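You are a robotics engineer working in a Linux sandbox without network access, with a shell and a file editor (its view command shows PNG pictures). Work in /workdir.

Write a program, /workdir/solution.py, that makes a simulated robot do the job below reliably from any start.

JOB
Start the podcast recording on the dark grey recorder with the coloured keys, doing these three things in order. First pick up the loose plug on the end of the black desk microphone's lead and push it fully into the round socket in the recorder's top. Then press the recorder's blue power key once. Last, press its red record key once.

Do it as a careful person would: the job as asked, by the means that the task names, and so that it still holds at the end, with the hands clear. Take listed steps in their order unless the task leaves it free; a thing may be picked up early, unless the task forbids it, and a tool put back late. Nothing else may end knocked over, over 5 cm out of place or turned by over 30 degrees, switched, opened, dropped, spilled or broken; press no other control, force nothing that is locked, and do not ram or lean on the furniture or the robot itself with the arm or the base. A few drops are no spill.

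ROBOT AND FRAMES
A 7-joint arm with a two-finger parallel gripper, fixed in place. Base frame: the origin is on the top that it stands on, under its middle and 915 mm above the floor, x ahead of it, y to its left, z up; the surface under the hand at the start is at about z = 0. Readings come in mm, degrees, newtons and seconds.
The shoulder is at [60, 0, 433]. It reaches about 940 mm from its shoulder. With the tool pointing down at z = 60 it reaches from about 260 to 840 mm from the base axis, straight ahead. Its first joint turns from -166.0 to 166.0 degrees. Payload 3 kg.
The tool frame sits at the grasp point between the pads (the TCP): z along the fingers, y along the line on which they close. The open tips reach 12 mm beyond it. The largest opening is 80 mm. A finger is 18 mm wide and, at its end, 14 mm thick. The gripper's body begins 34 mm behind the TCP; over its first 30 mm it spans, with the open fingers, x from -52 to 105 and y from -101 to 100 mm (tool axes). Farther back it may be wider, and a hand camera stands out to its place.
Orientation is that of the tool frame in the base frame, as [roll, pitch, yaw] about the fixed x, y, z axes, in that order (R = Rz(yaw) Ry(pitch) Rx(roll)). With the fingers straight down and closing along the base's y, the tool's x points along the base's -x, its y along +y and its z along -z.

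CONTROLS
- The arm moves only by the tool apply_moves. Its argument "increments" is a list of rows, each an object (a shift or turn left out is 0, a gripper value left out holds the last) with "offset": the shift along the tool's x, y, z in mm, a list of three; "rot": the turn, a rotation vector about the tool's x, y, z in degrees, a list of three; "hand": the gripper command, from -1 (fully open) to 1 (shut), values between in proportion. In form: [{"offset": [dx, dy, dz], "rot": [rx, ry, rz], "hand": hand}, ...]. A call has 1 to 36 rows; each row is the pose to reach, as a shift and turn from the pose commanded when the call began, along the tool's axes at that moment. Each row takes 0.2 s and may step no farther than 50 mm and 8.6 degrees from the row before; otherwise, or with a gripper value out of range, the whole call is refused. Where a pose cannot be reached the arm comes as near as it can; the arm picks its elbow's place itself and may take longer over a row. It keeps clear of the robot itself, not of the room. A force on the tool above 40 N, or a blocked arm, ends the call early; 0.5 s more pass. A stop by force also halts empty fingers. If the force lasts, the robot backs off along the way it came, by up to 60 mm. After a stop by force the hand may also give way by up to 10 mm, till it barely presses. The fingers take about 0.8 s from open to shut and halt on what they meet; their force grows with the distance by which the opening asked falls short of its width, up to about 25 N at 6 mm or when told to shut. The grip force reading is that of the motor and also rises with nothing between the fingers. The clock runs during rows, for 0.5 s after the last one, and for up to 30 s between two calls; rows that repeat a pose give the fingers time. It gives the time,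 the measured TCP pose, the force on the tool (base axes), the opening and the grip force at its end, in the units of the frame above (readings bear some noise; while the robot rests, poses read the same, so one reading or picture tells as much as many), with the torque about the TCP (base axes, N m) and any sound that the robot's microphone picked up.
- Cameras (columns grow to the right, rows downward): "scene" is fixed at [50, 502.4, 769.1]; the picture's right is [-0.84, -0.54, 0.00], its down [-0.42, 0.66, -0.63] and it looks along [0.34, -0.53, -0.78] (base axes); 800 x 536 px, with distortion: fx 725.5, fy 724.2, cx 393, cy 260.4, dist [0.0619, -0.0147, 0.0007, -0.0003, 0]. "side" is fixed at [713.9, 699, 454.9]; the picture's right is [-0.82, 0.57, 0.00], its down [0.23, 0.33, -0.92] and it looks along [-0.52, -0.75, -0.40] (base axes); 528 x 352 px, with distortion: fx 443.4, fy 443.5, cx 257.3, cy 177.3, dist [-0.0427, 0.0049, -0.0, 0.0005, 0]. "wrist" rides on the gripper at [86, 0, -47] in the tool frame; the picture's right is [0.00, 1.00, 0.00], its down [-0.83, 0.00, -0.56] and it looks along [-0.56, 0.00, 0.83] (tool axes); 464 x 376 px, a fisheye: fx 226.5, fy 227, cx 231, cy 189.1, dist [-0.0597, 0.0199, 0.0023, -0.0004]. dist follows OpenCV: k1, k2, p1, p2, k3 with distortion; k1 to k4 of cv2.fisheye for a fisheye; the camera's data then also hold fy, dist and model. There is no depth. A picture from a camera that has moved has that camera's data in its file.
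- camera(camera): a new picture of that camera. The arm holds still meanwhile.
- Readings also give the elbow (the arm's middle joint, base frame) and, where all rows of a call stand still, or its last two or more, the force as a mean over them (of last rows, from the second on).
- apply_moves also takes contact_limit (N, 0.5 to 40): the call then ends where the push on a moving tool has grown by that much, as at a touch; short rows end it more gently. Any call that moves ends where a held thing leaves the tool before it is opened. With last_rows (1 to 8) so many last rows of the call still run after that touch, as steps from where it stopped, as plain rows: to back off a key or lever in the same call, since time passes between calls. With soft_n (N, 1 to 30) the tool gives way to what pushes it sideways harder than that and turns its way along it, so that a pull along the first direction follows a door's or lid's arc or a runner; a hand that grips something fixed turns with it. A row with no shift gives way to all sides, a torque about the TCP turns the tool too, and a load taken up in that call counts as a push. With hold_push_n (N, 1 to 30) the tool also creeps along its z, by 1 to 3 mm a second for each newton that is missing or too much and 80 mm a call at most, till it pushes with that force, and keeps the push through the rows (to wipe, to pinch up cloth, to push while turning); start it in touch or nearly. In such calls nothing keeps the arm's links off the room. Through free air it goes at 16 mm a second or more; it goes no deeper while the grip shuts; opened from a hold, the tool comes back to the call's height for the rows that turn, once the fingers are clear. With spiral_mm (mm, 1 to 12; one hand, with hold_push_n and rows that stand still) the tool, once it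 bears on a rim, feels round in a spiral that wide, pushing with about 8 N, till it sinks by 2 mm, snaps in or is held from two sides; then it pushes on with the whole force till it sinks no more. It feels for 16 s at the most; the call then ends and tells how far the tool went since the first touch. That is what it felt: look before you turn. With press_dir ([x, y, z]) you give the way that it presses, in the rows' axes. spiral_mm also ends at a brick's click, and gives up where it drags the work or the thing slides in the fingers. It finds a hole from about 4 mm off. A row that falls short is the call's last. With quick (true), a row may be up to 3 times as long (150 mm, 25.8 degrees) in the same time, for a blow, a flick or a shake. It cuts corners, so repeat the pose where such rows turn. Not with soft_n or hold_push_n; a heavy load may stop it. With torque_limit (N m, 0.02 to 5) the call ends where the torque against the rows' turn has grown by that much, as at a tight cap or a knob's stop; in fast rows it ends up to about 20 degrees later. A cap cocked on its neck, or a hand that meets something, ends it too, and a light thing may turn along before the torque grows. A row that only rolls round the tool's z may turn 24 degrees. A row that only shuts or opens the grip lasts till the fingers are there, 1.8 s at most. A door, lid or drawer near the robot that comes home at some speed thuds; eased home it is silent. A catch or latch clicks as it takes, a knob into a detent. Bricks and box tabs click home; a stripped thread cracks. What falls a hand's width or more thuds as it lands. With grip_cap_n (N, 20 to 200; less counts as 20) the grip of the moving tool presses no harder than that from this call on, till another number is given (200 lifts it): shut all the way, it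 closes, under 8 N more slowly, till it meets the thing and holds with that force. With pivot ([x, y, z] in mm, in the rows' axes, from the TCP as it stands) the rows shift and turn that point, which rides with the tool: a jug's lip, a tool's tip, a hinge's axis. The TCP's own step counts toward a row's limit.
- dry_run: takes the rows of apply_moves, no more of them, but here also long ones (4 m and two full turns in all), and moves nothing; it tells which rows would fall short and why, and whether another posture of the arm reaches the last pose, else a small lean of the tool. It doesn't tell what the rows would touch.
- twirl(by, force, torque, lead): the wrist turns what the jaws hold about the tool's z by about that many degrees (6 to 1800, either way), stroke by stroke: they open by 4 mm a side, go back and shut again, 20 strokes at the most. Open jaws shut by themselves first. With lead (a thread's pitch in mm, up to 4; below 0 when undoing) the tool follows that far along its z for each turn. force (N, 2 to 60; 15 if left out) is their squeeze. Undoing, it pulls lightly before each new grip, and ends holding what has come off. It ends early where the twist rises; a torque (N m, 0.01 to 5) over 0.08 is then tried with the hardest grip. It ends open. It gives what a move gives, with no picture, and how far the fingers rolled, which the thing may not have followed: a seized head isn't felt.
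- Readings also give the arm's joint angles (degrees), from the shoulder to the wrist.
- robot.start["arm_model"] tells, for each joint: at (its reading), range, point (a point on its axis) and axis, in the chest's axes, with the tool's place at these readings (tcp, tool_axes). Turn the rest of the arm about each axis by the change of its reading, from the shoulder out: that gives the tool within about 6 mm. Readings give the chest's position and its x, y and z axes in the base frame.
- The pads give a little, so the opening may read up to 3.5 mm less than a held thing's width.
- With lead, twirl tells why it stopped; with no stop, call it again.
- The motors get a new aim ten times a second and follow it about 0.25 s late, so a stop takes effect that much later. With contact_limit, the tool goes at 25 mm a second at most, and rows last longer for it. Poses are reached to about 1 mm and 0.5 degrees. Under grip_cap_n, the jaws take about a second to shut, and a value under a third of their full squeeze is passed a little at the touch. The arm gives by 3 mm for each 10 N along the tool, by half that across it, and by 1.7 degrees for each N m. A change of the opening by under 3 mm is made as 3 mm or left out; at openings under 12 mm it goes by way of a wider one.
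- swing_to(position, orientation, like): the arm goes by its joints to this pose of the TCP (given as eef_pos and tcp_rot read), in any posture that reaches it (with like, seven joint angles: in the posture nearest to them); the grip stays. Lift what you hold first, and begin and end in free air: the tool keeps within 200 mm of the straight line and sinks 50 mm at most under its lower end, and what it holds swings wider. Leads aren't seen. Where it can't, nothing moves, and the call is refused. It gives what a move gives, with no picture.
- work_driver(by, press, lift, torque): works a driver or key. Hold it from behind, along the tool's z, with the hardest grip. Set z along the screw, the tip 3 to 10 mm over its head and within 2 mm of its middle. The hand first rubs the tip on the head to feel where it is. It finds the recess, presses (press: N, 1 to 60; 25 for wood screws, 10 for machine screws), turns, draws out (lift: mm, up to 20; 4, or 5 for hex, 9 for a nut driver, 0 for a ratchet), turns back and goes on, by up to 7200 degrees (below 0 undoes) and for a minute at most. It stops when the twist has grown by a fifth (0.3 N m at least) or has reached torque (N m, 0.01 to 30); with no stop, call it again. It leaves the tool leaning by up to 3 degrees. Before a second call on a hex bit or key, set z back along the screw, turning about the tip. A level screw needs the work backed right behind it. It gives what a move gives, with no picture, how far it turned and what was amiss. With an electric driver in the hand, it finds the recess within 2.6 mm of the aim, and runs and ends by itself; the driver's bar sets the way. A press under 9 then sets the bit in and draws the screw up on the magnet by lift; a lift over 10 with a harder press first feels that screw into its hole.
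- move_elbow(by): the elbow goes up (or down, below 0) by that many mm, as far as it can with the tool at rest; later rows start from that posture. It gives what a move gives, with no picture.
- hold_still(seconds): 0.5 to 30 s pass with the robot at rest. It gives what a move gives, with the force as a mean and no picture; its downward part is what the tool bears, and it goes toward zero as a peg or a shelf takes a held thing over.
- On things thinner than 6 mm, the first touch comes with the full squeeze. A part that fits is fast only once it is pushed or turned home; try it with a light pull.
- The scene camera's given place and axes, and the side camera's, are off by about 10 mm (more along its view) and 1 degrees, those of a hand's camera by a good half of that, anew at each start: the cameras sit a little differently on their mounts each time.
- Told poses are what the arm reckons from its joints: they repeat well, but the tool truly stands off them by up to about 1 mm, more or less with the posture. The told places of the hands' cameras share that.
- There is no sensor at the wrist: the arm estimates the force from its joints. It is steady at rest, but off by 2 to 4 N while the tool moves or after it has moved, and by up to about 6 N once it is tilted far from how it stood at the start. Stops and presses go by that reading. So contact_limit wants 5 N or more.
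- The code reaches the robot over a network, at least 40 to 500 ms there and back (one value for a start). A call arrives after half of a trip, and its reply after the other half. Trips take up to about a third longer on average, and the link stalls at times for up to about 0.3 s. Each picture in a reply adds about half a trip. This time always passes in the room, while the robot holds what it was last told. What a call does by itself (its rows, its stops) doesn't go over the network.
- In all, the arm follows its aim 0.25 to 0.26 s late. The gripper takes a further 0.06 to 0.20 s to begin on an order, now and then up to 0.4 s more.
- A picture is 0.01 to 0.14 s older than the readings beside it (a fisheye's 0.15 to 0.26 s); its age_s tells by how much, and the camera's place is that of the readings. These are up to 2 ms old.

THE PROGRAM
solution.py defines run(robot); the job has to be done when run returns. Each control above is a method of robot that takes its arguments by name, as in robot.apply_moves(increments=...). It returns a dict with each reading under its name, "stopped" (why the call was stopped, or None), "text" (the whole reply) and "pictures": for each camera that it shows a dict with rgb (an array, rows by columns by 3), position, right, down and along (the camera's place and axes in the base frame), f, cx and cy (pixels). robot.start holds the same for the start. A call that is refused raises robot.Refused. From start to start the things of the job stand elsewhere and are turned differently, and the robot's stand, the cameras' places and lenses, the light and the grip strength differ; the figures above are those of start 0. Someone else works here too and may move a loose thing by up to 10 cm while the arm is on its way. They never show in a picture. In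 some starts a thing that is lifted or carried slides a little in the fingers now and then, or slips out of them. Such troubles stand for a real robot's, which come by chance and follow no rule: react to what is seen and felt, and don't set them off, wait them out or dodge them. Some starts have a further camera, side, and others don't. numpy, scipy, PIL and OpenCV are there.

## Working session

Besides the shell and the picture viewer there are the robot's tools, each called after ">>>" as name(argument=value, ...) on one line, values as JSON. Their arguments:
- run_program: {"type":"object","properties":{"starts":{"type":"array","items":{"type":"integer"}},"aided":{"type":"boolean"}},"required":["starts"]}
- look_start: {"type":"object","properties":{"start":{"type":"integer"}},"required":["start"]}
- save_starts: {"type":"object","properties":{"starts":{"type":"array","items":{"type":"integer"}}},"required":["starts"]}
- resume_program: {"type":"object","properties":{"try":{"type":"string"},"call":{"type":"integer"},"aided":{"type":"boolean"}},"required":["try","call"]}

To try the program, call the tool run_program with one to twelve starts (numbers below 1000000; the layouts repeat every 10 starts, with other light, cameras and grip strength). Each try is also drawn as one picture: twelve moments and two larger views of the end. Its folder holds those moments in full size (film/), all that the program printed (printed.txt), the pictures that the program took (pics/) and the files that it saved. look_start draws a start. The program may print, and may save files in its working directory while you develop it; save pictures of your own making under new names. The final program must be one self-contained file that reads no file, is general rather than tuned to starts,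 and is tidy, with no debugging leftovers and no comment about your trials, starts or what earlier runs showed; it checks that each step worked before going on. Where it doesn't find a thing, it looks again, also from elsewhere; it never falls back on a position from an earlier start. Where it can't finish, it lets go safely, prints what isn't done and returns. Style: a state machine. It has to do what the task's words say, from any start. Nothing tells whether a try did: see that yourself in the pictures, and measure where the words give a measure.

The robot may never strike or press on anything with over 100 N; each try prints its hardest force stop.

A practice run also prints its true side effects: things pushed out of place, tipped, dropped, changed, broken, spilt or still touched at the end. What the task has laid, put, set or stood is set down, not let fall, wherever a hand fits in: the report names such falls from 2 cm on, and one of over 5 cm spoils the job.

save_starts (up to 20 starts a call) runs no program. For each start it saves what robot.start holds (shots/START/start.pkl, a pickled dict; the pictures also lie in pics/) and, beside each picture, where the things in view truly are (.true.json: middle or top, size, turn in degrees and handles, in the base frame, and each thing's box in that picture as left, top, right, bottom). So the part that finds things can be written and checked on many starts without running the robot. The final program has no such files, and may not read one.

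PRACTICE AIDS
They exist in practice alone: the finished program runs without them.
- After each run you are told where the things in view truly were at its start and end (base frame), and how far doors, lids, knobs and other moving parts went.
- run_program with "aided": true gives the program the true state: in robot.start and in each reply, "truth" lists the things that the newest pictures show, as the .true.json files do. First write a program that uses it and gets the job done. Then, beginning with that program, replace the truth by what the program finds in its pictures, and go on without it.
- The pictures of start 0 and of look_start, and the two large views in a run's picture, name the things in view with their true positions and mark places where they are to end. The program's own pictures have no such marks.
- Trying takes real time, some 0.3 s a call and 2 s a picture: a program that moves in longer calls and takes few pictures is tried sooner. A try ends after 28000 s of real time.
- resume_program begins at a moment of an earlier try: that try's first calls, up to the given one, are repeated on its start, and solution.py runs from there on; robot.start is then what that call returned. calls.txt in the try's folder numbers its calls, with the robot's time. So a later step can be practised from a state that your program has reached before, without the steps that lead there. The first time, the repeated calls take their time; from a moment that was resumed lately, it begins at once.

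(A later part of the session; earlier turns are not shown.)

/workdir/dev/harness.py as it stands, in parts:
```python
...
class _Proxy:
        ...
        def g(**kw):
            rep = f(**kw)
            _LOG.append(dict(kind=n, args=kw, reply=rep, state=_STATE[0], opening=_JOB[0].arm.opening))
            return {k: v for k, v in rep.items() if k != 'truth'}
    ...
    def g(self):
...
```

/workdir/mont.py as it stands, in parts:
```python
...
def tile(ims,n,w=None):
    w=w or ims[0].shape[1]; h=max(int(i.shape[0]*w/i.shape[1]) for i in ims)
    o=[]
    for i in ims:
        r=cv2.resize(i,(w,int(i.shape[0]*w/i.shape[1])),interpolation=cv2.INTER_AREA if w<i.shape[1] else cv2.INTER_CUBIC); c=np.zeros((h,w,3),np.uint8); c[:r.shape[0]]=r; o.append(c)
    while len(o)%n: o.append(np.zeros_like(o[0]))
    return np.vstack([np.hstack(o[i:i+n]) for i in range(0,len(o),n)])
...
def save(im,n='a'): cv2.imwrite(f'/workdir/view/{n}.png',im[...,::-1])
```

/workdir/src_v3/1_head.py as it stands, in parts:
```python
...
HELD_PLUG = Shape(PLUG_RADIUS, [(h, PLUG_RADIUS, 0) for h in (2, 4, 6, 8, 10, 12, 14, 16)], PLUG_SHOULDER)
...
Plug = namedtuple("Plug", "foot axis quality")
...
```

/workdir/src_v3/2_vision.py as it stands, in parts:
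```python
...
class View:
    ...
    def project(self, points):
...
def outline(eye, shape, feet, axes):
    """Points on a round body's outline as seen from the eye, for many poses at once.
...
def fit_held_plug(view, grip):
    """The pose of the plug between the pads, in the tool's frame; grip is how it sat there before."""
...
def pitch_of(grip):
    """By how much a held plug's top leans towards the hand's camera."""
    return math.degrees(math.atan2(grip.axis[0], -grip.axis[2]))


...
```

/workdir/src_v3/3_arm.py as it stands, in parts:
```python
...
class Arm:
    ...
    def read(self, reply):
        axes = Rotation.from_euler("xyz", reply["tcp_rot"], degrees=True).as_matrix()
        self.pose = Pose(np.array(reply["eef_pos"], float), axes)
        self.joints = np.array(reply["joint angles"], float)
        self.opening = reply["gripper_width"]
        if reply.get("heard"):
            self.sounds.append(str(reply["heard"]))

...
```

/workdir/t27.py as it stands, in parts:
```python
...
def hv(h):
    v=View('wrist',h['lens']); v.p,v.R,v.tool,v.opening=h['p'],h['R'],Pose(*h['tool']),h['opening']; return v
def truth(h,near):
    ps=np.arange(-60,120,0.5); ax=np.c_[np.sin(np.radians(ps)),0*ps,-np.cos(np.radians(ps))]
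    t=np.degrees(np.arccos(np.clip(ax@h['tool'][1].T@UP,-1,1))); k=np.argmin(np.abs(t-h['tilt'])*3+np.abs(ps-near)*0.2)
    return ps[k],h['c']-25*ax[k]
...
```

```bash
cd /workdir; cat src/3_arm.py
```

```text
# --------------------------------------------------------------------------------------------- arm

class Blocked(Exception):
    """A move that should have been free was cut short."""


class NoWay(Blocked):
    """None of the options for a move is within reach and clear of things."""


def heading_and_lean(pose):
    """The pose's heading, counted within the range of the wrist's last joint, and the rest of its turn."""
    gap = bearing_of(pose.p - SHOULDER) + WRIST_GAP
    heading = gap + (bearing_of(pose.R[:, 1]) + 90 - gap) % 360
    return heading, turn_between(hand_axes(heading), pose.R)


def join(poses, step=35.0):
    """The rows that lead in straight lines from the first pose through the others."""
    path = []
    for start, end in zip(poses, poses[1:]):
        (h0, lean0), (h1, lean1) = heading_and_lean(start), heading_and_lean(end)
        if angle_between(start.R[:, 1], end.R[:, 1]) < 20:
            h1 = h0 + wrap(h1 - h0)
        swing = math.hypot(h1 - h0, np.linalg.norm(lean1 - lean0))
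        count = math.ceil(max(np.linalg.norm(end.p - start.p) / step, swing / 7) - 0.02)
        for share in np.linspace(0, 1, count + 1)[1:]:
            path.append(Pose(start.p + share * (end.p - start.p),
                             hand_axes(h0 + share * (h1 - h0)) @ turn(lean0 + share * (lean1 - lean0))))
    return path or [poses[-1]]


def shifted(pose, shift):
    return Pose(pose.p + shift, pose.R)


def turned_about(pose, point, rotation_vector):
    """The pose after a turn, given in its own axes, about a point."""
    axes = pose.R @ turn(rotation_vector)
    return Pose(point + axes @ ((pose.p - point) @ pose.R), axes)


def within_reach(pose, pivot=None):
    """The pose, leaned just so far that the wrist is neither too near to the shoulder nor too far from it."""
    out = unit((pose.p - SHOULDER) * [1, 1, 0])
    for lean in sorted(range(-30, 41), key=abs):
        leaned = turned_about(pose, pose.p if pivot is None else pivot, lean * np.cross(UP, out) @ pose.R)
        fingers = leaned.R[:, 2]
        wrist = leaned.p - WRIST_BEHIND * fingers - WRIST_ASIDE * unit(out - fingers * (out @ fingers))
        if WRIST_REACH[0] < np.linalg.norm(wrist - SHOULDER) < WRIST_REACH[1]:
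            return leaned
    return pose


def grasp_pose(plug, toward, pitch, floor):
    """The hand's pose with the plug between its pads, or None if there is no such pose.

    With no pitch the fingers point along the plug and the camera is on its side toward; with some, the wrist
    leans away from that side. The fingertips stay clear of the floor now and of the socket's rim later.
    """
    across = np.cross(toward, plug.axis)
    if np.linalg.norm(across) < 0.5:
        return None
    across = unit(across)
    axes = np.c_[np.cross(across, -plug.axis), across, -plug.axis] @ turn([0, pitch, 0])
    if axes[2, 2] > -0.7:
        return None
    crossing = plug.foot + GRIP_HEIGHT * plug.axis
    lowest_tip = crossing[2] + 12 * axes[2, 2] - 9 * abs(axes[2, 0])
    return Pose(crossing + max(floor + 2 - lowest_tip, 0) * axes[:, 2] / axes[2, 2], axes)


def raised(pose, height):
    """The pose over this one at a height, or the pose itself if it is about as high already."""
    return pose if pose.p[2] > height - 8 else within_reach(Pose(at_height(pose.p, height), pose.R))


class Arm:
    """The robot's moves and its latest readings."""

    def __init__(self, robot):
        self.robot = robot
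        self.hand = -1.0
        self.sounds = []
        self.read(robot.start)

    def read(self, reply):
        axes = Rotation.from_euler("xyz", reply["tcp_rot"], degrees=True).as_matrix()
        self.pose = Pose(np.array(reply["eef_pos"], float), axes)
        self.joints = np.array(reply["joint angles"], float)
        self.opening = reply["gripper_width"]
        if reply.get("heard"):
            self.sounds.append(str(reply["heard"]))

    def heard(self, sound, since):
        return any(sound in entry for entry in self.sounds[since:])

    def order(self, control, **arguments):
        """Use one of the robot's controls; returns why it stopped early, or None."""
        try:
            reply = control(**arguments)
        except self.robot.Refused as refusal:
            raise Blocked(refusal) from refusal
        self.read(reply)
        return reply["stopped"]

    def call(self, path, **options):
        """Go through the poses in one call; returns why it stopped early, or None."""
        rows = [{"offset": ((pose.p - self.pose.p) @ self.pose.R).tolist(),
                 "rot": turn_between(self.pose.R, pose.R).tolist(), "hand": self.hand} for pose in path]
        return self.order(self.robot.apply_moves, increments=rows, **options)

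    def follow(self, path, tolerance=4.0, **options):
        """Go along a path that should be free, and come to rest at its end."""
        for part in np.array_split(np.arange(len(path)), math.ceil(len(path) / 20)):
            rows = [path[i] for i in part]
            stop = self.call(rows + rows[-1:] * (2 if part[-1] == len(path) - 1 else 0), **options)
            if stop:
                raise Blocked(stop)
        if np.linalg.norm(self.pose.p - path[-1].p) > tolerance:
            stop = self.call(join([self.pose, path[-1]], 10) + path[-1:] * 2, **options)
            if stop or np.linalg.norm(self.pose.p - path[-1].p) > 12:
                raise Blocked(stop or "a pose is out of reach")

    def move(self, *poses, step=35.0, **options):
        self.follow(join([self.pose, *poses], step), **options)

    def swing(self, goal, joints):
        """Go to a pose by the joints, ending in the given posture."""
        angles = Rotation.from_matrix(goal.R).as_euler("xyz", degrees=True)
        stop = self.order(self.robot.swing_to, position=goal.p.tolist(), orientation=angles.tolist(),
                          like=joints.tolist())
        if stop:
            raise Blocked(stop)

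    def grip(self, opening):
        hand = 1 - 2 * opening / FULL_OPENING
        if hand != self.hand:
            self.hand = hand
            self.call([self.pose] * 3)

    def holds_plug(self):
        return self.hand == 1 and abs(self.opening - 2 * PLUG_RADIUS + 1) < 3.5


class Linkage:
    """The arm's kinematics, and its bulk as a set of spheres."""

    # Spheres in the tool's frame, as x, y, z and radius. Those of the fingers cover every opening.
    FINGERS = np.array([(0, y, -8, 22) for y in (-38, 0, 38)], float)
    HAND = np.array([(x, y, -44, 10) for x in (-20, 20) for y in (-91, -45, 0, 45, 91)]
                    + [(-42, 0, -44, 10), (60, 0, -44, 10), (95, -15, -44, 10), (95, 15, -44, 10), (72, 0, -68, 33),
                       (0, -66, -72, 35), (0, 66, -72, 35), (0, 0, -125, 52), (0, 0, -200, 55)], float)

    def __init__(self, start):
        model = start["arm_model"]
        chest, axes = np.array(start["chest position"]), np.array(start["chest axes"])
        self.zero = np.array(model["at"])
        self.limits = np.array(model["range"]).T + [[2], [-2]]
        self.points = chest + np.array(model["point"]) @ axes
        self.axes = unit(np.array(model["axis"]) @ axes)
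        self.tool = Pose(chest + np.array(model["tcp"]) @ axes, (np.array(model["tool_axes"]) @ axes).T)

    def forward(self, joints):
        """The tool's pose, and a point on each joint's axis with its direction."""
        rotation, shift = np.eye(3), np.zeros(3)
        points, axes = [], []
        for point, axis, own in zip(self.points, self.axes, turn(self.axes * (joints - self.zero)[:, None])):
            points.append(rotation @ point + shift)
            axes.append(rotation @ axis)
            shift = shift + rotation @ (point - own @ point)
            rotation = rotation @ own
        return Pose(rotation @ self.tool.p + shift, rotation @ self.tool.R), np.array(points), np.array(axes)

    def track(self, joints, goal):
        """The joint angles that reach a nearby pose with least motion, and by how much they miss it."""
        for _ in range(10):
            tool, points, axes = self.forward(joints)
            miss = np.r_[(goal.p - tool.p) / 1000, np.radians(tool.R @ turn_between(tool.R, goal.R))]
            if np.linalg.norm(miss) < 1e-3:
                break
            jacobian = np.r_[np.cross(axes, tool.p - points).T / 1000, axes.T]
            change = jacobian.T @ np.linalg.solve(jacobian @ jacobian.T + 4e-4 * np.eye(6), miss)
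            joints = np.clip(joints + np.degrees(change) / max(1, 2 * np.abs(change).max()), *self.limits)
        return joints, 1000 * np.linalg.norm(miss)

    def track_all(self, joints, path):
        """The joint angles at the start of a path and at each of its poses, and the worst miss."""
        postures, worst = [joints], 0.0
        for pose in path:
            joints, miss = self.track(joints, pose)
            postures.append(joints)
            worst = max(worst, miss)
        return postures, worst

    def posture(self, goal):
        """The joint angles that reach a pose with the elbow up and the forearm little twisted, and their miss."""
        bearing = bearing_of(goal.p - SHOULDER)
        joints = np.array([bearing, 10, 0, 145, 0, 25, 180 + bearing - heading_and_lean(goal)[0]])
        for untwist in (1, 0.5, 0.7, 1):
            joints, miss = self.track(joints * [1, 1, untwist, 1, untwist, 1, 1], goal)
        return joints, miss

    def spheres(self, joints):
        """The centres and radii of the spheres that make up the fingers, the hand and the forearm."""
        tool, points, axes = self.forward(joints)
        elbow, wrist, bulge = points[3], points[4], axes[5]
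        forearm = [wrist + share * (elbow - wrist) + aside * bulge
                   for share, aside in ((0, 0), (0, 75), (0.2, 70), (0.4, 45), (0.6, 15), (0.8, 0))]
        hand = np.r_[self.FINGERS, self.HAND]
        return np.r_[tool.p + hand[:, :3] @ tool.R.T, forearm], np.r_[hand[:, 3], [57] * len(forearm)]


class Planner:
    """Chooses poses and ways that the arm can reach and that keep it clear of the things on the desk."""

    # The room wanted from the desk, the recorder and its knobs; from the robot's stand and column, the things at the
    # back and the microphone; and, while the plug is held, before its lead comes taut.
    MARGINS = np.array([4, 4, 8, 15, 15, 15, 35, 20])

    def __init__(self, arm, start):
        self.arm = arm
        self.linkage = Linkage(start)
        self.recorder = None
        self.microphone = None

    def clearances(self, centres, radii):
        """Each sphere's distance from each thing, with the things in rows."""
        local = self.recorder.local(centres)
        knobs = [post_distance(local, place, 0, RIM_Z - 13) - 13 for place in (SOCKET, *FADERS)]
        microphone = (np.full(len(centres), 1000.0) if self.microphone is None
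                      else post_distance(centres, self.microphone, 0, MICROPHONE_TOP - 25) - 29)
        return np.array([centres[:, 2], box_distance(local, [*-RECORDER_HALF, 0], [*RECORDER_HALF, KEY_Z]),
                         np.min(knobs, axis=0), box_distance(centres, *STAND),
                         post_distance(centres, SHOULDER, 0, SHOULDER[2]) - 80, BACK_ROW - local[:, 1],
                         microphone]) - radii

    def room_for(self, pose, opening):
        """How far the hand, with its fingers this far apart, would be from the nearest thing."""
        fingers = [(0, side * (opening / 2 + y), z, 8) for side in (-1, 1) for y, z in ((7, 4), (13, -18))]
        spheres = np.r_[fingers, self.linkage.HAND]
        return self.clearances(pose.p + spheres[:, :3] @ pose.R.T, spheres[:, 3]).min()

    def gaps(self, joints):
        """The room that is left in a posture, in the order of MARGINS. The fingers may touch the desk and recorder."""
        centres, radii = self.linkage.spheres(joints)
        clearances = self.clearances(centres, radii)
        clearances[:3, :len(self.linkage.FINGERS)] = 1000
        stretch = np.linalg.norm(centres[1] + 52 * UP - self.microphone) if self.arm.holds_plug() else 0
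        return np.append(clearances.min(axis=1), LEASH - stretch)

    def risk(self, postures, miss):
        """By how much, in all, the arm would lack room in these postures, miss its poses or twist its forearm."""
        gaps = np.array([self.gaps(joints) for joints in postures])
        cost = np.maximum(self.MARGINS - gaps, 0) + 5 * np.maximum(-gaps, 0)
        allowed = np.where(cost[0] > 0, 1.1 * cost[0] + 3, 0)
        twist = max(abs(postures[-1][4]) - 70, 0) / 8
        return np.maximum(cost.max(axis=0) - allowed, cost[-1]).sum() + 3 * max(miss - 2, 0) + twist

    def straight_way(self, poses):
        """The risk of going through the poses in straight lines, and that way."""
        return self.risk(*self.linkage.track_all(self.arm.joints, join([self.arm.pose, *poses]))), None

    def high_way(self, poses):
        """The least risky way to the first pose by rising, swinging and coming down; the rest go straight on."""
        ways = []
        for height in TRAVEL_HEIGHTS:
            leave, arrive = raised(self.arm.pose, height), raised(poses[0], height)
            rising, miss_up = self.linkage.track_all(self.arm.joints, join([self.arm.pose, leave]))
            joints, miss_over = self.linkage.posture(arrive)
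            swinging = list(np.linspace(rising[-1], joints, 2 + int(np.abs(joints - rising[-1]).max() / 10)))
            sinking, miss_down = self.linkage.track_all(joints, join([arrive, *poses]))
            lowest = min(self.linkage.forward(posture)[0].p[2] for posture in swinging)
            risk = self.risk(rising + swinging + sinking, max(miss_up, miss_over, miss_down))
            ways.append((risk + max(TRAVEL_HEIGHTS[0] - 15 - lowest, 0), (leave, arrive, joints)))
            if ways[-1][0] < 1:
                break
        return min(ways, key=lambda way: way[0])

    def choose(self, options, way_for):
        """The best of several options, each a drawback and a list of poses; returns its poses and its way."""
        best = (math.inf, None, None)
        for drawback, poses in sorted(options, key=lambda option: option[0]):
            if drawback >= best[0]:
                break
            risk, way = way_for(poses)
            if risk < MOST_RISK and drawback + risk < best[0]:
                best = (drawback + risk, poses, way)
        if best[1] is None:
            raise NoWay("there is no free way")
        return best[1:]

    def go_straight(self, options):
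        """Go straight to the first pose of the best option if that is possible, else over everything."""
        try:
            poses, _ = self.choose(options, self.straight_way)
        except NoWay:
            return self.go(options)
        self.arm.move(poses[0], step=20)
        return poses

    def go(self, options):
        """Go over everything to the first pose of the best option, and return that option's poses."""
        poses, (leave, arrive, joints) = self.choose(options, self.high_way)
        if leave is not self.arm.pose:
            self.arm.move(leave, step=25)
        self.arm.swing(arrive, joints)
        if arrive is not poses[0]:
            self.arm.move(poses[0], step=25)
        return poses


class Eyes:
    """The cameras, with what is known of their errors."""

    def __init__(self, robot, arm):
        self.robot, self.arm = robot, arm
        pictures = robot.start["pictures"]
        self.fixed = [name for name in pictures if name != "wrist"]
        camera = View("wrist", pictures["wrist"]).told
        self.mount = Pose((camera.p - arm.pose.p) @ arm.pose.R, arm.pose.R.T @ camera.R)
        self.errors = {}

    def view(self, camera, picture):
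        view = View(camera, picture, self.mount if camera == "wrist" else None, self.arm.opening)
        view.correct(self.errors.get(camera, np.zeros(6)))
        return view

    def look(self, camera="wrist"):
        return self.view(camera, self.robot.camera(camera=camera)["pictures"][camera])

    def look_from_afar(self):
        return [self.look(camera) for camera in self.fixed]
```

```bash
cd /workdir; cat src/4_job.py
```

```text
# --------------------------------------------------------------------------------------------- job

class Job:
    """A state machine: each state does one step, checks it, and returns the state that comes next."""

    STEPS = {"plug": "plug in the microphone", "power": "press the power key", "record": "press the record key"}
    MOST_VISITS = 15
    # Where the hand's camera looks in the recorder's frame, with its heading, distance and tilt.
    OVERVIEWS = (((60, -110, 0), -90, 370, 20), ((70, -50, 0), -15, 380, 25))
    CLOSE_VIEWS = (((40, -110, KEY_Z), 20, 205, 0), ((10, 35, KEY_Z), 15, 200, 15), ((-25, -30, KEY_Z), -140, 205, 0))
    CARRY_RADIUS = 245.0
    # Seen from the recorder, the lead should leave the seated plug towards the back, away from the keys.
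    LEAD_AT_SOCKET = 40.0

    def __init__(self, robot):
        self.arm = Arm(robot)
        self.eyes = Eyes(robot, self.arm)
        self.planner = Planner(self.arm, robot.start)
        self.views = [self.eyes.view(camera, picture) for camera, picture in robot.start["pictures"].items()]
        self.visits = Counter()
        self.done = set()
        self.candidates = []
        self.searched = []
        self.plug = None
        self.lead = None
        self.grip = None
        self.lead_in_hand = 0.0
        self.picked_at = None
        self.misses = 0
        self.sounds_before = 0

    @property
    def recorder(self):
        return self.planner.recorder

    @property
    def microphone(self):
        return self.planner.microphone

    def run(self):
        state = self.find_recorder
        while state is not None:
            self.visits[state] += 1
            if self.visits[state] > self.MOST_VISITS:
                state = self.give_up
            try:
                state = state()
            except Blocked as reason:
                print(f"Interrupted in {state.__name__}: {reason}")
                state = self.recover

    # Looking

    def look_at(self, point, heading, distance, tilt=0.0):
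        """Take a wrist picture with a point in its middle, from about this heading."""
        options = []
        for aside, farther in itertools.product((0, 20, -20, 45, -45, 90, -90, 135, -135), (0, 60, 130)):
            axes = hand_axes(heading + aside, tilt)
            eye = point - (distance + farther) * axes @ self.eyes.mount.R[:, 2]
            pose = within_reach(Pose(eye - axes @ self.eyes.mount.p, axes), point)
            options.append((abs(aside) / 5 + farther / 10, [pose]))
        self.planner.go(options)
        return self.eyes.look()

    def sight_keys(self, view):
        """The recorder's rough place in a view and the pixels of its keys, or None."""
        guess = spot_recorder(view, self.recorder.origin, 350) or self.recorder
        pixels = measure_keys(view, guess)
        return (guess, pixels) if len(pixels) >= 3 else None

    def track_recorder(self, view):
        """Measure the recorder's place anew; returns whether it has moved, or None if it isn't seen."""
        sighting = self.sight_keys(view)
        if sighting is None:
            return None
        recorder, _, misfit = fit_recorder([(view, sighting[1])], sighting[0], self.eyes.errors)
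        if misfit > 2:
            return None
        moved = np.linalg.norm(recorder.point(*SOCKET, 0) - self.recorder.point(*SOCKET, 0)) > 3
        if moved:
            self.planner.recorder = recorder
        return moved

    def locate_microphone(self, views):
        place, score = find_microphone(views, self.recorder, self.recorder.origin, 400)
        self.planner.microphone = place if score > 1.2 else self.microphone

    def microphone_moved(self, views):
        """Whether the microphone shows much better somewhere else than where it was."""
        here, around = (find_microphone(views, self.recorder, self.microphone, half)[1] for half in (16, 128))
        return around > here + 0.8

    # Handling the plug

    def foot_height(self):
        return (self.arm.pose.p + self.arm.pose.R @ self.grip.foot)[2]

    def socket_heading(self):
        return self.recorder.yaw + np.clip(self.LEAD_AT_SOCKET - self.lead_in_hand, -10, 70)

    def stand_off(self):
        """The pose from which the held plug shows against a bare part of the panel, with the keys in view."""
        heading = self.socket_heading()
        return Pose(self.recorder.point(-31, 40, 110) + 41 * level(heading), hand_axes(heading))

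    def carry_to(self, goal):
        """Carry the plug round the microphone, high enough for the lead to clear the recorder but stay slack."""
        start, microphone = self.arm.pose, self.microphone
        first, last = bearing_of(start.p - microphone), bearing_of(goal.p - microphone)
        back = bearing_of(self.recorder.point(-10, 38, 0) - microphone)
        h0, h1 = heading_and_lean(start)[0], heading_and_lean(goal)[0]
        options = []
        for wider, lower in itertools.product((0, 30, -30), (0, 35, 70)):
            poses = []
            for share in np.linspace(0, 1, 7):
                bearing = first + share * (wrap(last - first) - 10)
                height = np.interp(wrap(bearing - back), (-10, 20, 45, 100), (170, 235, 245, 185))
                place = microphone + (self.CARRY_RADIUS + wider) * level(bearing)
                poses.append(within_reach(Pose(at_height(place, max(height - lower, 150)),
                                               hand_axes(h0 + share * (h1 - h0)))))
            options.append((abs(wider) / 6 + lower / 7, poses + [goal]))
        self.arm.move(*self.planner.go_straight(options)[1:], step=25)

    def push_home(self, spiral):
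        """Push the plug down, feeling for the hole; returns whether it has snapped in."""
        self.arm.call([self.arm.pose] * 5, hold_push_n=24, spiral_mm=spiral, press_dir=(-UP @ self.arm.pose.R).tolist())
        return self.arm.heard("snap", self.sounds_before)

    def leave_plug(self):
        """Open the fingers and draw them up and back, away from the lead."""
        self.arm.grip(FULL_OPENING)
        start = self.arm.pose
        back = -unit(start.R[:, 0] * [1, 1, 0])
        steps = (14 * UP + 6 * back, 40 * UP + 40 * back, 100 * UP + 40 * back)
        self.arm.move(*(within_reach(shifted(start, step)) for step in steps), step=12)

    def put_back(self):
        with contextlib.suppress(Blocked):
            self.arm.move(raised(self.arm.pose, 140), step=20)
            self.carry_to(within_reach(shifted(self.picked_at, 50 * UP)))
            self.arm.move(shifted(self.picked_at, 15 * UP), step=10)
        drop = self.foot_height() - self.recorder.floor_under(self.arm.pose.p) + 5
        self.arm.call([shifted(self.arm.pose, -share * drop * UP) for share in np.linspace(0, 1, 21)[1:]],
                      contact_limit=7)
        self.leave_plug()

    def press(self, name):
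        """Press a key once with the shut fingertips."""
        tries = self.visits[getattr(self, f"press_{name}")] - 1
        spot = self.recorder.key(name) + (6 * level(self.recorder.yaw - 90 * tries) if tries > 1 else 0)
        options = []
        for heading, tilt in itertools.product((-60, -40, -20, -85, -120, -140, 0, 40), (0, 12, 22, 32)):
            axes = hand_axes(self.recorder.yaw + heading, tilt)
            touch = Pose(spot - axes @ [-9 if tilt else 0, 0, 12], axes)
            options.append((abs(heading + 55) / 10 + abs(tilt - 12) / 4,
                            [within_reach(shifted(touch, 110 * UP)), shifted(touch, 40 * UP), touch]))
        self.arm.grip(0)
        _, near, touch = self.planner.go(options)
        moved = self.track_recorder(self.eyes.look())
        if moved is None or moved:
            return self.check
        self.arm.move(near, shifted(touch, 9 * UP), step=20, tolerance=1)
        since = len(self.arm.sounds)
        heights = (*np.arange(8.5, -5.1, -0.5), -5, 5, 15)
        self.arm.call([shifted(touch, height * UP) for height in heights], contact_limit=11 + 2 * tries, last_rows=2)
        if self.arm.heard("click", since):
            self.done.add(name)
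        self.arm.move(near)
        return self.next_step() if name in self.done else self.check

    def next_step(self):
        if self.arm.heard("pop", self.sounds_before):
            return self.check
        if "power" not in self.done:
            return self.press_power
        return self.press_record if "record" not in self.done else self.finish

    # States

    def find_recorder(self):
        self.views = self.views or self.eyes.look_from_afar() + [self.eyes.look()]
        self.planner.recorder = next(filter(None, map(spot_recorder, self.views)), None)
        if self.recorder is None:
            sweep = (30, 30, -90, -30, 60)[self.visits[self.find_recorder] % 5 - 1]
            bearing = bearing_of(self.arm.pose.p - SHOULDER) + sweep
            lookout = Pose(at_height(SHOULDER + 400 * level(bearing), 300), hand_axes(bearing + 180))
            self.arm.move(raised(self.arm.pose, 280), lookout, contact_limit=12)
            self.views = []
            return self.find_recorder
        front = self.recorder.point(0, -110, max(self.arm.pose.p[2], 275))
        self.arm.move(within_reach(Pose(front, self.arm.pose.R)))
        return self.survey

    def survey(self):
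        """Measure the recorder's place and the cameras' errors from several sides, and find the microphone."""
        views, sightings, self.views = self.views, [], []
        aside = (0, 20, -20)[(self.visits[self.survey] - 1) % 3]
        self.arm.grip(FULL_OPENING)
        for lookouts in (self.OVERVIEWS, self.CLOSE_VIEWS):
            for point, heading, distance, tilt in lookouts:
                view = self.look_at(self.recorder.point(*point), self.recorder.yaw + heading + aside, distance, tilt)
                views.append(view)
                sighting = self.sight_keys(view)
                if sighting:
                    self.planner.recorder = sighting[0]
                    sightings.append((view, sighting[1]))
            views += self.eyes.look_from_afar()
            self.locate_microphone(views)
        if not sightings:
            return self.find_recorder
        recorder, errors, misfit = fit_recorder(sightings, self.recorder, self.eyes.errors, ["wrist"])
        if len(sightings) < 3 or misfit > 1.5:
            return self.survey
        for view in views:
            sighting = view.tool is None and self.sight_keys(view)
            if sighting:
                _, errors, _ = fit_recorder(sightings + [(view, sighting[1])], recorder, errors, [view.camera])
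        self.planner.recorder, self.eyes.errors = recorder, errors
        for view in views:
            view.correct(errors.get(view.camera, np.zeros(6)))
        self.locate_microphone(views)
        if self.microphone is None:
            return self.survey
        if "plug" in self.done:
            return self.check
        self.views = views
        return self.find_plug

    def find_plug(self):
        """List the likeliest places of the plug, with those last that have been searched in vain."""
        plugs = plug_candidates(self.views, self.recorder, self.microphone, self.microphone, LEAD_LENGTH, 6)
        plugs.sort(key=lambda plug: sum(np.linalg.norm(plug.foot - place) < 40 for place in self.searched))
        self.candidates, self.views = plugs[:3], []
        return self.inspect_plug

    def inspect_plug(self):
        """Look closely at the likeliest place, and measure the plug and its lead if they are there."""
        if not self.candidates:
            return self.survey
        guess = self.candidates.pop(0)
        self.searched.append(guess.foot)
        middle = guess.foot + 25 * guess.axis
        toward = bearing_of(self.microphone - middle)
        try:
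            views = [self.look_at(middle, heading, distance, tilt) for heading, distance, tilt in
                     ((bearing_of(SHOULDER - middle), 220, 30), (toward - 50, 190, 0), (toward + 40, 190, 0))]
        except NoWay:
            return self.inspect_plug
        found = []
        for guess in plug_candidates(views, self.recorder, self.microphone, middle, 130, 2):
            plug = fit_resting_plug(views, guess, self.recorder)
            lead, lead_score = trace_lead(views, plug, self.recorder)
            dark = np.mean([darkness(view, PLUG, plug.foot, plug.axis, 2) for view in views])
            found.append((plug.quality + 0.5 * (dark + lead_score), plug, lead))
        score, plug, lead = max(found, key=lambda entry: entry[0], default=(0, None, None))
        if score < 1.15:
            return self.inspect_plug
        if np.linalg.norm(plug.foot + 25 * plug.axis - middle) > 45:
            self.candidates.insert(0, plug)
            return self.inspect_plug
        self.plug, self.lead, self.searched = plug, lead, []
        return self.survey if self.microphone_moved(views + self.eyes.look_from_afar()) else self.grasp

    def grasp(self):
        """Take the plug so that the hand clears the bend of its lead, and the lead doesn't hide it from the camera."""
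        plug, floor = self.plug, self.recorder.floor_under(self.plug.foot)
        near, far = lead_bearings(plug, self.lead)
        standing = plug.axis[2] > 0.7
        ways = [(pitch / 5, -UP, pitch) for pitch in (15, 30, 45, 55, 62, 68, 75, 82, 90)]
        for aside, pitch in itertools.product(range(-110, 111, 10) if standing else (), (15, 25, 5, 35)):
            low, high = sorted([-aside, wrap(far - near) - aside])
            in_the_way = max(abs(aside) - 25, 0) / 4 + max(20 - max(low, -high), 0) / 5
            ways.append((in_the_way + abs(pitch - 15) / 5, level(near + aside), pitch))
        approach = plug.axis if standing else UP
        options = []
        for drawback, toward, pitch in ways:
            around = grasp_pose(plug, toward, pitch, floor)
            if around is not None and self.planner.room_for(around, 28) > 0:
                options.append((drawback, [within_reach(shifted(around, 90 * approach)),
                                           shifted(around, 15 * approach), around]))
        _, over, around = self.planner.go(options)
        self.candidates = [plug]
        if darkness(self.eyes.look(), PLUG, plug.foot, plug.axis, 2) < 0.25:
            return self.inspect_plug
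        widths = (60, 45) if standing else (40,)
        self.arm.grip(next((width for width in widths if self.planner.room_for(over, width) > 3), 28))
        self.arm.move(over, step=15, tolerance=1.2)
        self.arm.grip(26)
        self.arm.move(around, step=5)
        self.arm.grip(0)
        if not self.arm.holds_plug():
            self.leave_plug()
            return self.inspect_plug
        self.picked_at, self.misses = self.arm.pose, 0
        self.grip = Plug((plug.foot - self.picked_at.p) @ self.picked_at.R, plug.axis @ self.picked_at.R, 0)
        bend = (self.lead[-6] - plug.foot) @ self.picked_at.R @ turn([0, -pitch_of(self.grip), 0])
        self.lead_in_hand = -bearing_of(bend)
        return self.lift

    def lift(self):
        start = self.arm.pose
        out = (start.p - self.microphone) * [1, 1, 0]
        slack = np.clip(np.linalg.norm(out) - self.CARRY_RADIUS, 0, 25) * unit(out)
        self.arm.move(within_reach(shifted(start, 50 * UP - slack)), step=12)
        self.grip = fit_held_plug(self.eyes.look(), self.grip)
        return self.carry if self.arm.holds_plug() else self.recover

    def carry(self):
        self.carry_to(self.stand_off())
        return self.aim if self.arm.holds_plug() else self.recover

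    def aim(self):
        """Measure the recorder's place and how the plug sits in the fingers, just before the one goes into the other."""
        self.planner.go_straight([(0, [self.stand_off()])])
        view = self.eyes.look()
        moved = self.track_recorder(view)
        if moved is None:
            self.arm.move(within_reach(Pose(self.recorder.point(-10, -20, 170), hand_axes(self.recorder.yaw + 10))))
            moved = self.track_recorder(self.eyes.look())
        if moved is None:
            return self.set_down
        if moved:
            self.arm.move(raised(self.arm.pose, 150))
            return self.aim
        self.grip = fit_held_plug(view, self.grip)
        return self.insert

    def insert(self):
        options = []
        for aside, slant in itertools.product((0, -20, 20, -45, 40, 60, -70, 80, 100), (0, -4, -8)):
            axes = hand_axes(self.socket_heading() + aside, pitch_of(self.grip) + slant)
            seated = Pose(self.recorder.point(*SOCKET, SEAT_Z) - axes @ self.grip.foot, axes)
            options.append((abs(aside) / 5 - slant, [shifted(seated, rise * UP) for rise in (38, 20, 0)]))
        try:
            _, above, _ = self.planner.go_straight(options)
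        except NoWay:
            return self.set_down
        self.arm.move(above, step=9, tolerance=0.8)
        self.sounds_before = len(self.arm.sounds)
        if self.push_home(5 if self.misses == 0 else 8):
            return self.release
        if not self.arm.holds_plug():
            return self.recover
        return self.rock if self.foot_height() < RIM_Z - 4 else self.withdraw

    def rock(self):
        """The plug is in the socket's mouth but jams: rock it, pushing at each slant, and go on where it gives."""
        slant, targets = 0, [-6, 6, -12, 12]
        for _ in range(5):
            target, height = targets.pop(0), self.foot_height()
            mouth = self.recorder.point(*SOCKET, RIM_Z - 4)
            swings = np.linspace(0, target - slant, math.ceil(abs(target - slant) / 2) + 1)[1:]
            self.arm.call([turned_about(self.arm.pose, mouth, [0, swing, 0]) for swing in swings])
            slant = target
            if self.push_home(1):
                return self.release
            if not self.arm.holds_plug():
                return self.recover
            if self.foot_height() < height - 1.5 and abs(slant) < 15:
                targets = [slant + math.copysign(6, slant)] + [other for other in targets if other * slant < 0]
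            if not targets:
                break
        return self.withdraw

    def withdraw(self):
        self.misses += 1
        self.arm.move(shifted(self.arm.pose, (RIM_Z + 22 - self.foot_height()) * UP), step=8)
        if not self.arm.holds_plug():
            return self.recover
        return self.aim if self.misses < 3 else self.set_down

    def set_down(self):
        """Put the plug back where it was, to take it anew."""
        self.put_back()
        return self.survey

    def release(self):
        self.done.add("plug")
        self.sounds_before, self.misses = len(self.arm.sounds), 0
        self.leave_plug()
        return self.check

    def check(self):
        """See that the plug sits in the socket, and where the recorder and the microphone are now."""
        aside = (0, 30, -30)[(self.visits[self.check] - 1) % 3]
        self.arm.grip(FULL_OPENING)
        view = self.look_at(self.recorder.point(-30, 20, 70), self.recorder.yaw - 70 + aside, 200)
        if self.track_recorder(view) is None or self.microphone_moved([view] + self.eyes.look_from_afar()):
            return self.survey
        self.misses = 0 if socket_filled(view, self.recorder) else self.misses + 1
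        if self.arm.heard("pop", self.sounds_before) or self.misses == 2:
            self.done.discard("plug")
            return self.survey
        return self.check if self.misses else self.next_step()

    def press_power(self):
        return self.press("power")

    def press_record(self):
        return self.press("record")

    def recover(self):
        """Get clear after a move was cut short, and take stock."""
        if self.arm.holds_plug():
            self.arm.move(within_reach(shifted(self.arm.pose, 30 * UP)), step=10)
            return self.carry if self.visits[self.recover] % 2 else self.set_down
        if self.recorder is None:
            return self.find_recorder
        self.arm.move(raised(self.arm.pose, TRAVEL_HEIGHTS[0]), step=15)
        return self.survey

    def finish(self):
        self.look_at(self.recorder.point(0, -20, PANEL_Z), self.recorder.yaw - 70, 280, 10)
        print("The microphone is plugged in, and the power key and the record key have each been pressed once.")

    def give_up(self):
        with contextlib.suppress(Blocked):
            if self.arm.holds_plug():
                self.put_back()
        with contextlib.suppress(Blocked):
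            self.arm.move(raised(self.arm.pose, TRAVEL_HEIGHTS[0]), step=15)
        print("Not done: " + ", ".join(text for step, text in self.STEPS.items() if step not in self.done) + ".")


def run(robot):
    Job(robot).run()
```

```bash
cd /workdir; cat ed.py dev/helpers.py dev/harness.py dev/exp.py dev/noside.py; cat t27.py mkheld.py; cat sm.py; cat rep.py
```

```text
class F:
    def __init__(s,n): s.p={'1':'src/1_head.py','2':'src/2_vision.py','3':'src/3_arm.py','4':'src/4_job.py'}[str(n)]; s.s=open(s.p).read()
    def rep(s,a,b):
        assert s.s.count(a)==1,(a,s.s.count(a)); s.s=s.s.replace(a,b); open(s.p,'w').write(s.s)
    def between(s,a,b,new):
        "replace from the start of a up to (not including) b"
        assert s.s.count(a)==1,(a,s.s.count(a)); i=s.s.index(a); j=s.s.index(b,i+1); s.s=s.s[:i]+new+s.s[j:]; open(s.p,'w').write(s.s)
_HELPERS=('foot_height','socket_heading','stand_off','leave_plug','next_step','put_back')


# ---- dev harness
import pickle, time, functools, traceback
_LOG = []
class _Proxy:
    def __init__(s, r):
        s._r = r; s.Refused = r.Refused
        s.start = {k: v for k, v in r.start.items() if k != 'truth'}
        _LOG.append(dict(kind='start', reply=r.start))
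    def __getattr__(s, n):
        f = getattr(s._r, n)
        def g(**kw):
            rep = f(**kw)
            _LOG.append(dict(kind=n, args=kw, reply=rep, state=_STATE[0], opening=_JOB[0].arm.opening))
            return {k: v for k, v in rep.items() if k != 'truth'}
        return g
_STATE = [None]; _JOB = [None]
def _plain(v):
    if isinstance(v, Recorder): return ('rec', *v.origin[:2], v.yaw)
    if isinstance(v, tuple): return tuple(_plain(x) for x in v)
    if isinstance(v, list): return [_plain(x) for x in v]
    if isinstance(v, dict): return {k: _plain(x) for k, x in v.items() if isinstance(k, str)}
    if isinstance(v, (int, float, str, np.ndarray, np.generic, type(None))): return v
    return None
def _wrap(name):
    f = getattr(Job, name)
    @functools.wraps(f)
    def g(self):
        _STATE[0] = name; t = time.process_time(); res = 'exc'
        try:
            nxt = f(self); res = getattr(nxt, '__name__', None); return nxt
        except Exception as e:
            res = 'exc ' + repr(e); raise
        finally:
            d = _plain(dict(self.__dict__)); d.update(rec=_plain(self.recorder), mic=self.microphone, errors=dict(self.eyes.errors))
            _LOG.append(dict(kind='state', name=name, next=res, job=d, cpu=time.process_time() - t))
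    setattr(Job, name, g)
import inspect as _inspect
for _n, _f in list(vars(Job).items()):
    if callable(_f) and _n not in ('run', '__init__') and _f.__code__.co_argcount == 1 and _n not in _HELPERS: _wrap(_n)
def run(robot):
    try:
        _JOB[0] = Job(_Proxy(robot)); _JOB[0].run()
    except Exception: traceback.print_exc()
    finally: pickle.dump(_LOG, open('log.pkl', 'wb'))

# ---- practice experiment: let go of the plug once during the carry, to exercise the recovery
_follow = Arm.follow
_DROP = [True]
def follow(self, path, *a, **k):
    if _DROP[0] and _STATE[0] == 'carry' and len(path) > 9:
        _DROP[0] = False
        rng = np.random.default_rng(int(self.robot.start['pictures']['scene']['rgb'].sum()))
        n = int(rng.uniform(0, 1) * len(path)) + 1
        _follow(self, path[:n], *a, **k)
        self.grip(40); self.grip(0)
        raise Blocked('let go on purpose at %d of %d' % (n, len(path)))
    return _follow(self, path, *a, **k)
Arm.follow = follow
_look = Eyes.look
_push = Job.push_home
def push_home(self, spiral):
    self.eyes.look(); self.eyes.look('scene')
    return _push(self, spiral)
Job.push_home = push_home

# ---- practice: hide the side camera
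_init = _Proxy.__init__
def __init__(s, r):
    _init(s, r); s.start['pictures'] = {k: v for k, v in s.start['pictures'].items() if k != 'side'}
_Proxy.__init__ = __init__
exec(open("rep.py").read().split("if __name__")[0])
H=pickle.load(open('held.pkl','rb'))
def hv(h):
    v=View('wrist',h['lens']); v.p,v.R,v.tool,v.opening=h['p'],h['R'],Pose(*h['tool']),h['opening']; return v
def truth(h,near):
    ps=np.arange(-60,120,0.5); ax=np.c_[np.sin(np.radians(ps)),0*ps,-np.cos(np.radians(ps))]
    t=np.degrees(np.arccos(np.clip(ax@h['tool'][1].T@UP,-1,1))); k=np.argmin(np.abs(t-h['tilt'])*3+np.abs(ps-near)*0.2)
    return ps[k],h['c']-25*ax[k]
def evaluate(fit,show=3.0):
    E=[]; key=None
    for h in H:
        if (h['run'],h['seq'])!=key: key=(h['run'],h['seq']); g=Plug(*h['grip'])
        g=fit(hv(h),g); tp,tf=truth(h,pitch_of(g)); e=g.foot-tf; lat=e@np.array([np.cos(np.radians(tp)),0,np.sin(np.radians(tp))]); al=e@g.axis
        E.append((lat,e[1],al,pitch_of(g)-tp,g.quality))
        if abs(lat)>show or abs(E[-1][3])>8: print('  ',h['run'],h['i'],h['state'],'true pitch %.0f foot'%tp,tf.round(0),'lat %.1f y %.1f along %.1f dp %.0f q%.2f'%E[-1])
    E=np.array(E); print('median',np.median(E,axis=0).round(2).tolist(),'mad',(1.48*np.median(np.abs(E-np.median(E,axis=0)),axis=0)).round(2).tolist(),'p90',np.percentile(np.abs(E),90,axis=0).round(1).tolist())
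if __name__=='__main__': evaluate(fit_held_plug,4)
exec(open("rep.py").read().split("if __name__")[0])
import os
H=[]
for d in sorted(glob.glob('runs/009*')+glob.glob('runs/01*')+glob.glob('runs/02*')):
    if not os.path.exists(d+'/log.pkl'): continue
    L=getlog(d); V={v.i:v for v in views_of(L) if v.camera=='wrist'}; grip=None; seq=0
    for i,e in enumerate(L):
        if e['kind']=='state':
            if e['name']=='grasp' and e['job']['grip']: grip=Plug(*e['job']['grip']); seq+=1
        elif i in V and e.get('state') in('lift','aim') and 15<e['opening']<22:
            p=things(e['reply']).get('microphone plug')
            if not p: continue
            v=V[i]; c=(np.array(p['centre'])-v.tool.p)@v.tool.R
            if np.linalg.norm(c)>40: continue
            H.append(dict(run=d[-2:],seq=seq,i=i,state=e['state'],lens={k:x for k,x in v.lens.items()},p=v.p,R=v.R,tool=tuple(v.tool),opening=v.opening,grip=tuple(grip),c=c,tilt=p['tilt']))
pickle.dump(H,open('held.pkl','wb')); print(len(H))
exec(open("rep.py").read().split("if __name__")[0])
for s in sys.argv[1:]:
    L=getlog(s); T={}; out=[]; snd=[]; last=None
    for e in L:
        if 'reply' in e:
            T={**T,**things(e['reply'])}
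            if 'eef_pos' in e['reply']: last=e['reply']
            if e['reply'].get('heard'): snd.append(e['reply']['heard'])
            continue
        j=e['job']; n=e['name']; x=''; p=T.get('microphone plug')
        if n=='inspect_plug' and j.get('found'): x=' '.join('%.2f(q%.2f d%.2f l%.2f)'%tuple(f) for f in sorted(j['found'])[::-1][:1])
        if n=='inspect_plug' and e['next']=='grasp' and p:
            g=Plug(*j['plug']); x='q%.2f at%s tilt%d/%.0f err%s'%(g.quality,Recorder(*j['rec'][1:]).local(np.array(p['centre'])).round().astype(int),p['tilt'],angle_between(g.axis,UP),(g.foot+25*g.axis-p['centre']).round(1))
        if n=='grasp' and e['next']=='lift': x='pitch%.0f head%.0f'%(pitch_of(Plug(*j['grip'])),wrap(heading_and_lean(pose_of(last))[0]-j['rec'][3]))
        if n=='recover' and p: x='at%s tilt%d'%(Recorder(*j['rec'][1:]).local(np.array(p['centre'])).round().astype(int),p['tilt'])
        if n in('lift','aim') and j.get('grip') and p:
            g=Plug(*j['grip']); P=pose_of(last); x='pitch%.0f foot%s q%.2f'%(pitch_of(g),g.foot.round(1),g.quality)+(' err%s tilt%d/%.0f'%((g.foot+25*g.axis-(np.array(p['centre'])-P.p)@P.R).round(1),p['tilt'],angle_between(P.R@g.axis,UP)))
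        if n in('insert','rock') and p: x='z%.0f tilt%d'%(p['centre'][2]-25,p['tilt'])
        if e['next'] and e['next'].startswith('exc'): x+=' EXC '+e['next'][4:60]
        out.append(n.replace('_plug','').replace('press_','')+('[%s]'%' '.join([x]+snd).strip() if x or snd else '')+('{%.0fs}'%e['cpu'] if e['cpu']>8 else '')); snd=[]
    print(s,' '.join(out))
import sys,time,pickle,glob
exec(open('/workdir/src/1_head.py').read()+open('/workdir/src/2_vision.py').read()+open('/workdir/src/3_arm.py').read())
from mont import *
np.set_printoptions(precision=1,suppress=True,linewidth=200)
def things(rep):
    t=rep.get('truth') or []
    if isinstance(t,dict): t=t.get('things',t)
    return {x['name']:x for x in t}
def getlog(d): return pickle.load(open(d+'/log.pkl' if '/' in d else sorted(glob.glob(f'/workdir/runs/*_start{d}/log.pkl'))[-1],'rb'))
def pose_of(r): return Pose(np.array(r['eef_pos']),Rotation.from_euler('xyz',r['tcp_rot'],degrees=True).as_matrix())
def mount_of(d):
    v=View('wrist',d['pictures']['wrist']); R=pose_of(d).R
    return Pose((v.told.p-d['eef_pos'])@R,R.T@v.told.R)
def views_of(L):
    m=mount_of(L[0]['reply']); err=[e for e in L if e['kind']=='state'][-1]['job']['errors']; out=[]; T={}
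    for i,e in enumerate(L):
        if 'reply' in e: T={**T,**things(e['reply'])}
        if e['kind'] in('camera','start'):
            for c,p in e['reply']['pictures'].items():
                v=View(c,p,m if c=='wrist' else None,e.get('opening',80)); v.correct(err.get(c,np.zeros(6))); v.state=e.get('state','start'); v.truth=T; v.i=i; out.append(v)
    return out
class FakeArm: pass
def planner_at(L,i):
    a=FakeArm(); r=[e['reply'] for e in L[:i+1] if 'reply' in e and 'eef_pos' in e['reply']][-1]; a.pose=pose_of(r); a.joints=np.array(r['joint angles']); a.opening=r['gripper_width']
    P=Planner(a,L[0]['reply']); j=[e for e in L if e['kind']=='state' and e['name']=='survey'][-1]['job']; P.recorder=Recorder(*j['rec'][1:]); P.microphone=j['mic']; return P
def calls(L,states=None):
    T={}
    for i,e in enumerate(L):
        if 'reply' in e: T={**T,**things(e['reply'])}
        if e['kind']=='apply_moves' and (not states or e['state'] in states):
            r=e['reply']; p=T.get('microphone plug',{})
            print(i,e['state'],len(e['args']['increments']),r['time_s'],r['eef_pos'],r['tcp_rot'],'F',r['force'],'w',r['gripper_width'],r.get('heard') or '',(r['stopped'] or '')[:70],p.get('centre'),p.get('tilt'))
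def pics(d,states=None,name='a',n=5,w=380):
    V=[v for v in views_of(getlog(d)) if not states or v.state in states]
    save(tile([lab(gam(v.lens['rgb']),f'{v.i} {v.state}') for v in V],n,w),name)
if __name__=='__main__':
    if sys.argv[1]=='calls': calls(getlog(sys.argv[2]),sys.argv[3:])
    elif sys.argv[1]=='pics': pics(sys.argv[2],sys.argv[3:])
    elif sys.argv[1]=='ev':
        L=getlog(sys.argv[2]); T={}; rec=None
        for i,e in enumerate(L):
            if e['kind']=='state':
                j=e['job']; rec=Recorder(*j['rec'][1:]) if j['rec'] else None
                if int(sys.argv[3])<=i<=int(sys.argv[4]): print(i,'==',e['name'],'->',e['next'][:30] if e['next'] else None,'mic',rec.local(j['mic'])[:2] if j['mic'] is not None else None,'cands',[(rec.local(c[0]+25*c[1]).round().astype(int).tolist(),round(float(c[1][2]),1),round(float(c[2]),2)) for c in j['candidates']])
                continue
            r=e['reply']; T={**T,**things(r)}
            if int(sys.argv[3])<=i<=int(sys.argv[4]) and e['kind'] in('apply_moves','swing_to'):
                P=pose_of(r); h,l=heading_and_lean(P)
                print(i,e['kind'][:5],e['state'][:5],rec.local(P.p).round().astype(int),'h%.0f'%wrap(h-rec.yaw),l.round().astype(int),'q',np.round(r['joint angles']).astype(int),'F',r['force'],r.get('heard') or '',(r['stopped'] or '')[:40],'mic',rec.local(np.array(T['desk microphone']['centre']))[:2].round() if 'desk microphone' in T else '')
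```

```bash
cd /workdir; python3 mkheld.py; time python3 t27.py; cat mont.py
```

```text
64
   34 41 lift true pitch 12 foot [-11.  -2.  26.] lat 6.4 y 0.8 along -1.5 dp -9 q0.90
   34 47 aim true pitch 9 foot [-11.  -0.  26.] lat 5.7 y -0.7 along -0.6 dp -2 q0.80
   50 122 lift true pitch 82 foot [-33.  -0.   3.] lat 9.7 y -0.4 along 1.1 dp -16 q0.79
   50 129 aim true pitch 82 foot [-33.  -1.   3.] lat 9.4 y 1.0 along 1.4 dp -14 q0.79
   53 90 lift true pitch 14 foot [-1. -1. 46.] lat -29.9 y -0.6 along -3.3 dp 38 q0.67
   53 96 aim true pitch 14 foot [-1. -2. 47.] lat -31.1 y 1.6 along -3.5 dp 38 q0.57
   53 128 aim true pitch 16 foot [ 3. -1. 47.] lat -31.5 y -0.3 along -5.3 dp 39 q0.00
   53 160 aim true pitch 27 foot [ 1. -0. 44.] lat -25.1 y 0.8 along -1.1 dp 30 q0.25
   53 162 aim true pitch 27 foot [ 0. -1. 44.] lat -24.3 y 1.8 along -0.2 dp 31 q0.52
   56 42 lift true pitch 12 foot [-5.  1. 32.] lat -4.5 y -0.8 along -1.4 dp 3 q0.90
median [-1.11, 0.02, -1.29, -1.28, 0.86] mad [1.56, 0.74, 0.91, 1.65, 0.14] p90 [8.5, 1.3, 2.4, 12.9, 1.0]
import pickle,cv2,numpy as np,sys
def tile(ims,n,w=None):
    w=w or ims[0].shape[1]; h=max(int(i.shape[0]*w/i.shape[1]) for i in ims)
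    o=[]
    for i in ims:
        r=cv2.resize(i,(w,int(i.shape[0]*w/i.shape[1])),interpolation=cv2.INTER_AREA if w<i.shape[1] else cv2.INTER_CUBIC); c=np.zeros((h,w,3),np.uint8); c[:r.shape[0]]=r; o.append(c)
    while len(o)%n: o.append(np.zeros_like(o[0]))
    return np.vstack([np.hstack(o[i:i+n]) for i in range(0,len(o),n)])
def gam(a): return (255*(np.clip(a,0,255)/255.)**0.65).astype(np.uint8)
def lab(im,t): im=im.copy(); cv2.putText(im,t,(3,18),0,.6,(255,255,0),1,cv2.LINE_AA); return im
def save(im,n='a'): cv2.imwrite(f'/workdir/view/{n}.png',im[...,::-1])
real	0m7.494s
user	0m6.819s
sys	0m1.035s
```

```bash
cd /workdir; cat > t28.py <<'EOF'
exec(open("t27.py").read().split("if __name__")[0])
sel=[(h['run'],h['i']) for h in H]
want=[('34',41),('34',47),('50',122),('50',129),('53',90),('53',96),('56',42),('53',160)]
ims=[]; key=None
for h in H:
    if (h['run'],h['seq'])!=key: key=(h['run'],h['seq']); g=Plug(*h['grip'])
    v=hv(h); g=fit_held_plug(v,g)
    if (h['run'],h['i']) not in want: continue
    tp,tf=truth(h,pitch_of(g)); ax=np.array([np.sin(np.radians(tp)),0,-np.cos(np.radians(tp))])
    im=cv2.resize(gam(v.lens['rgb']),None,fx=3,fy=3,interpolation=cv2.INTER_CUBIC)
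    for f,a,c in((g.foot,g.axis,(255,0,0)),(tf,ax,(0,255,0))):
        P=outline(v.p,HELD_PLUG,v.tool.p+v.tool.R@f,v.tool.R@a)[0]
        for u in v.project(P): cv2.circle(im,tuple((u*3+1).round().astype(int)),2,c,-1)
    ims.append(lab(im[100*3:330*3,140*3:325*3],'%s %d'%(h['run'],h['i'])))
save(tile(ims,4,400))
EOF
python3 t28.py
```

```text
Traceback (most recent call last):
  File "/workdir/t28.py", line 1, in <module>
    exec(open("t27.py").read().split("if __name__")[0])
    ~~~~^^^^^^^^^^^^^^^^^^^^^^^^^^^^^^^^^^^^^^^^^^^^^^^
  File "<string>", line 1
    exec(open("rep.py").read().split("
                                     ^
SyntaxError: unterminated string literal (detected at line 1)
```

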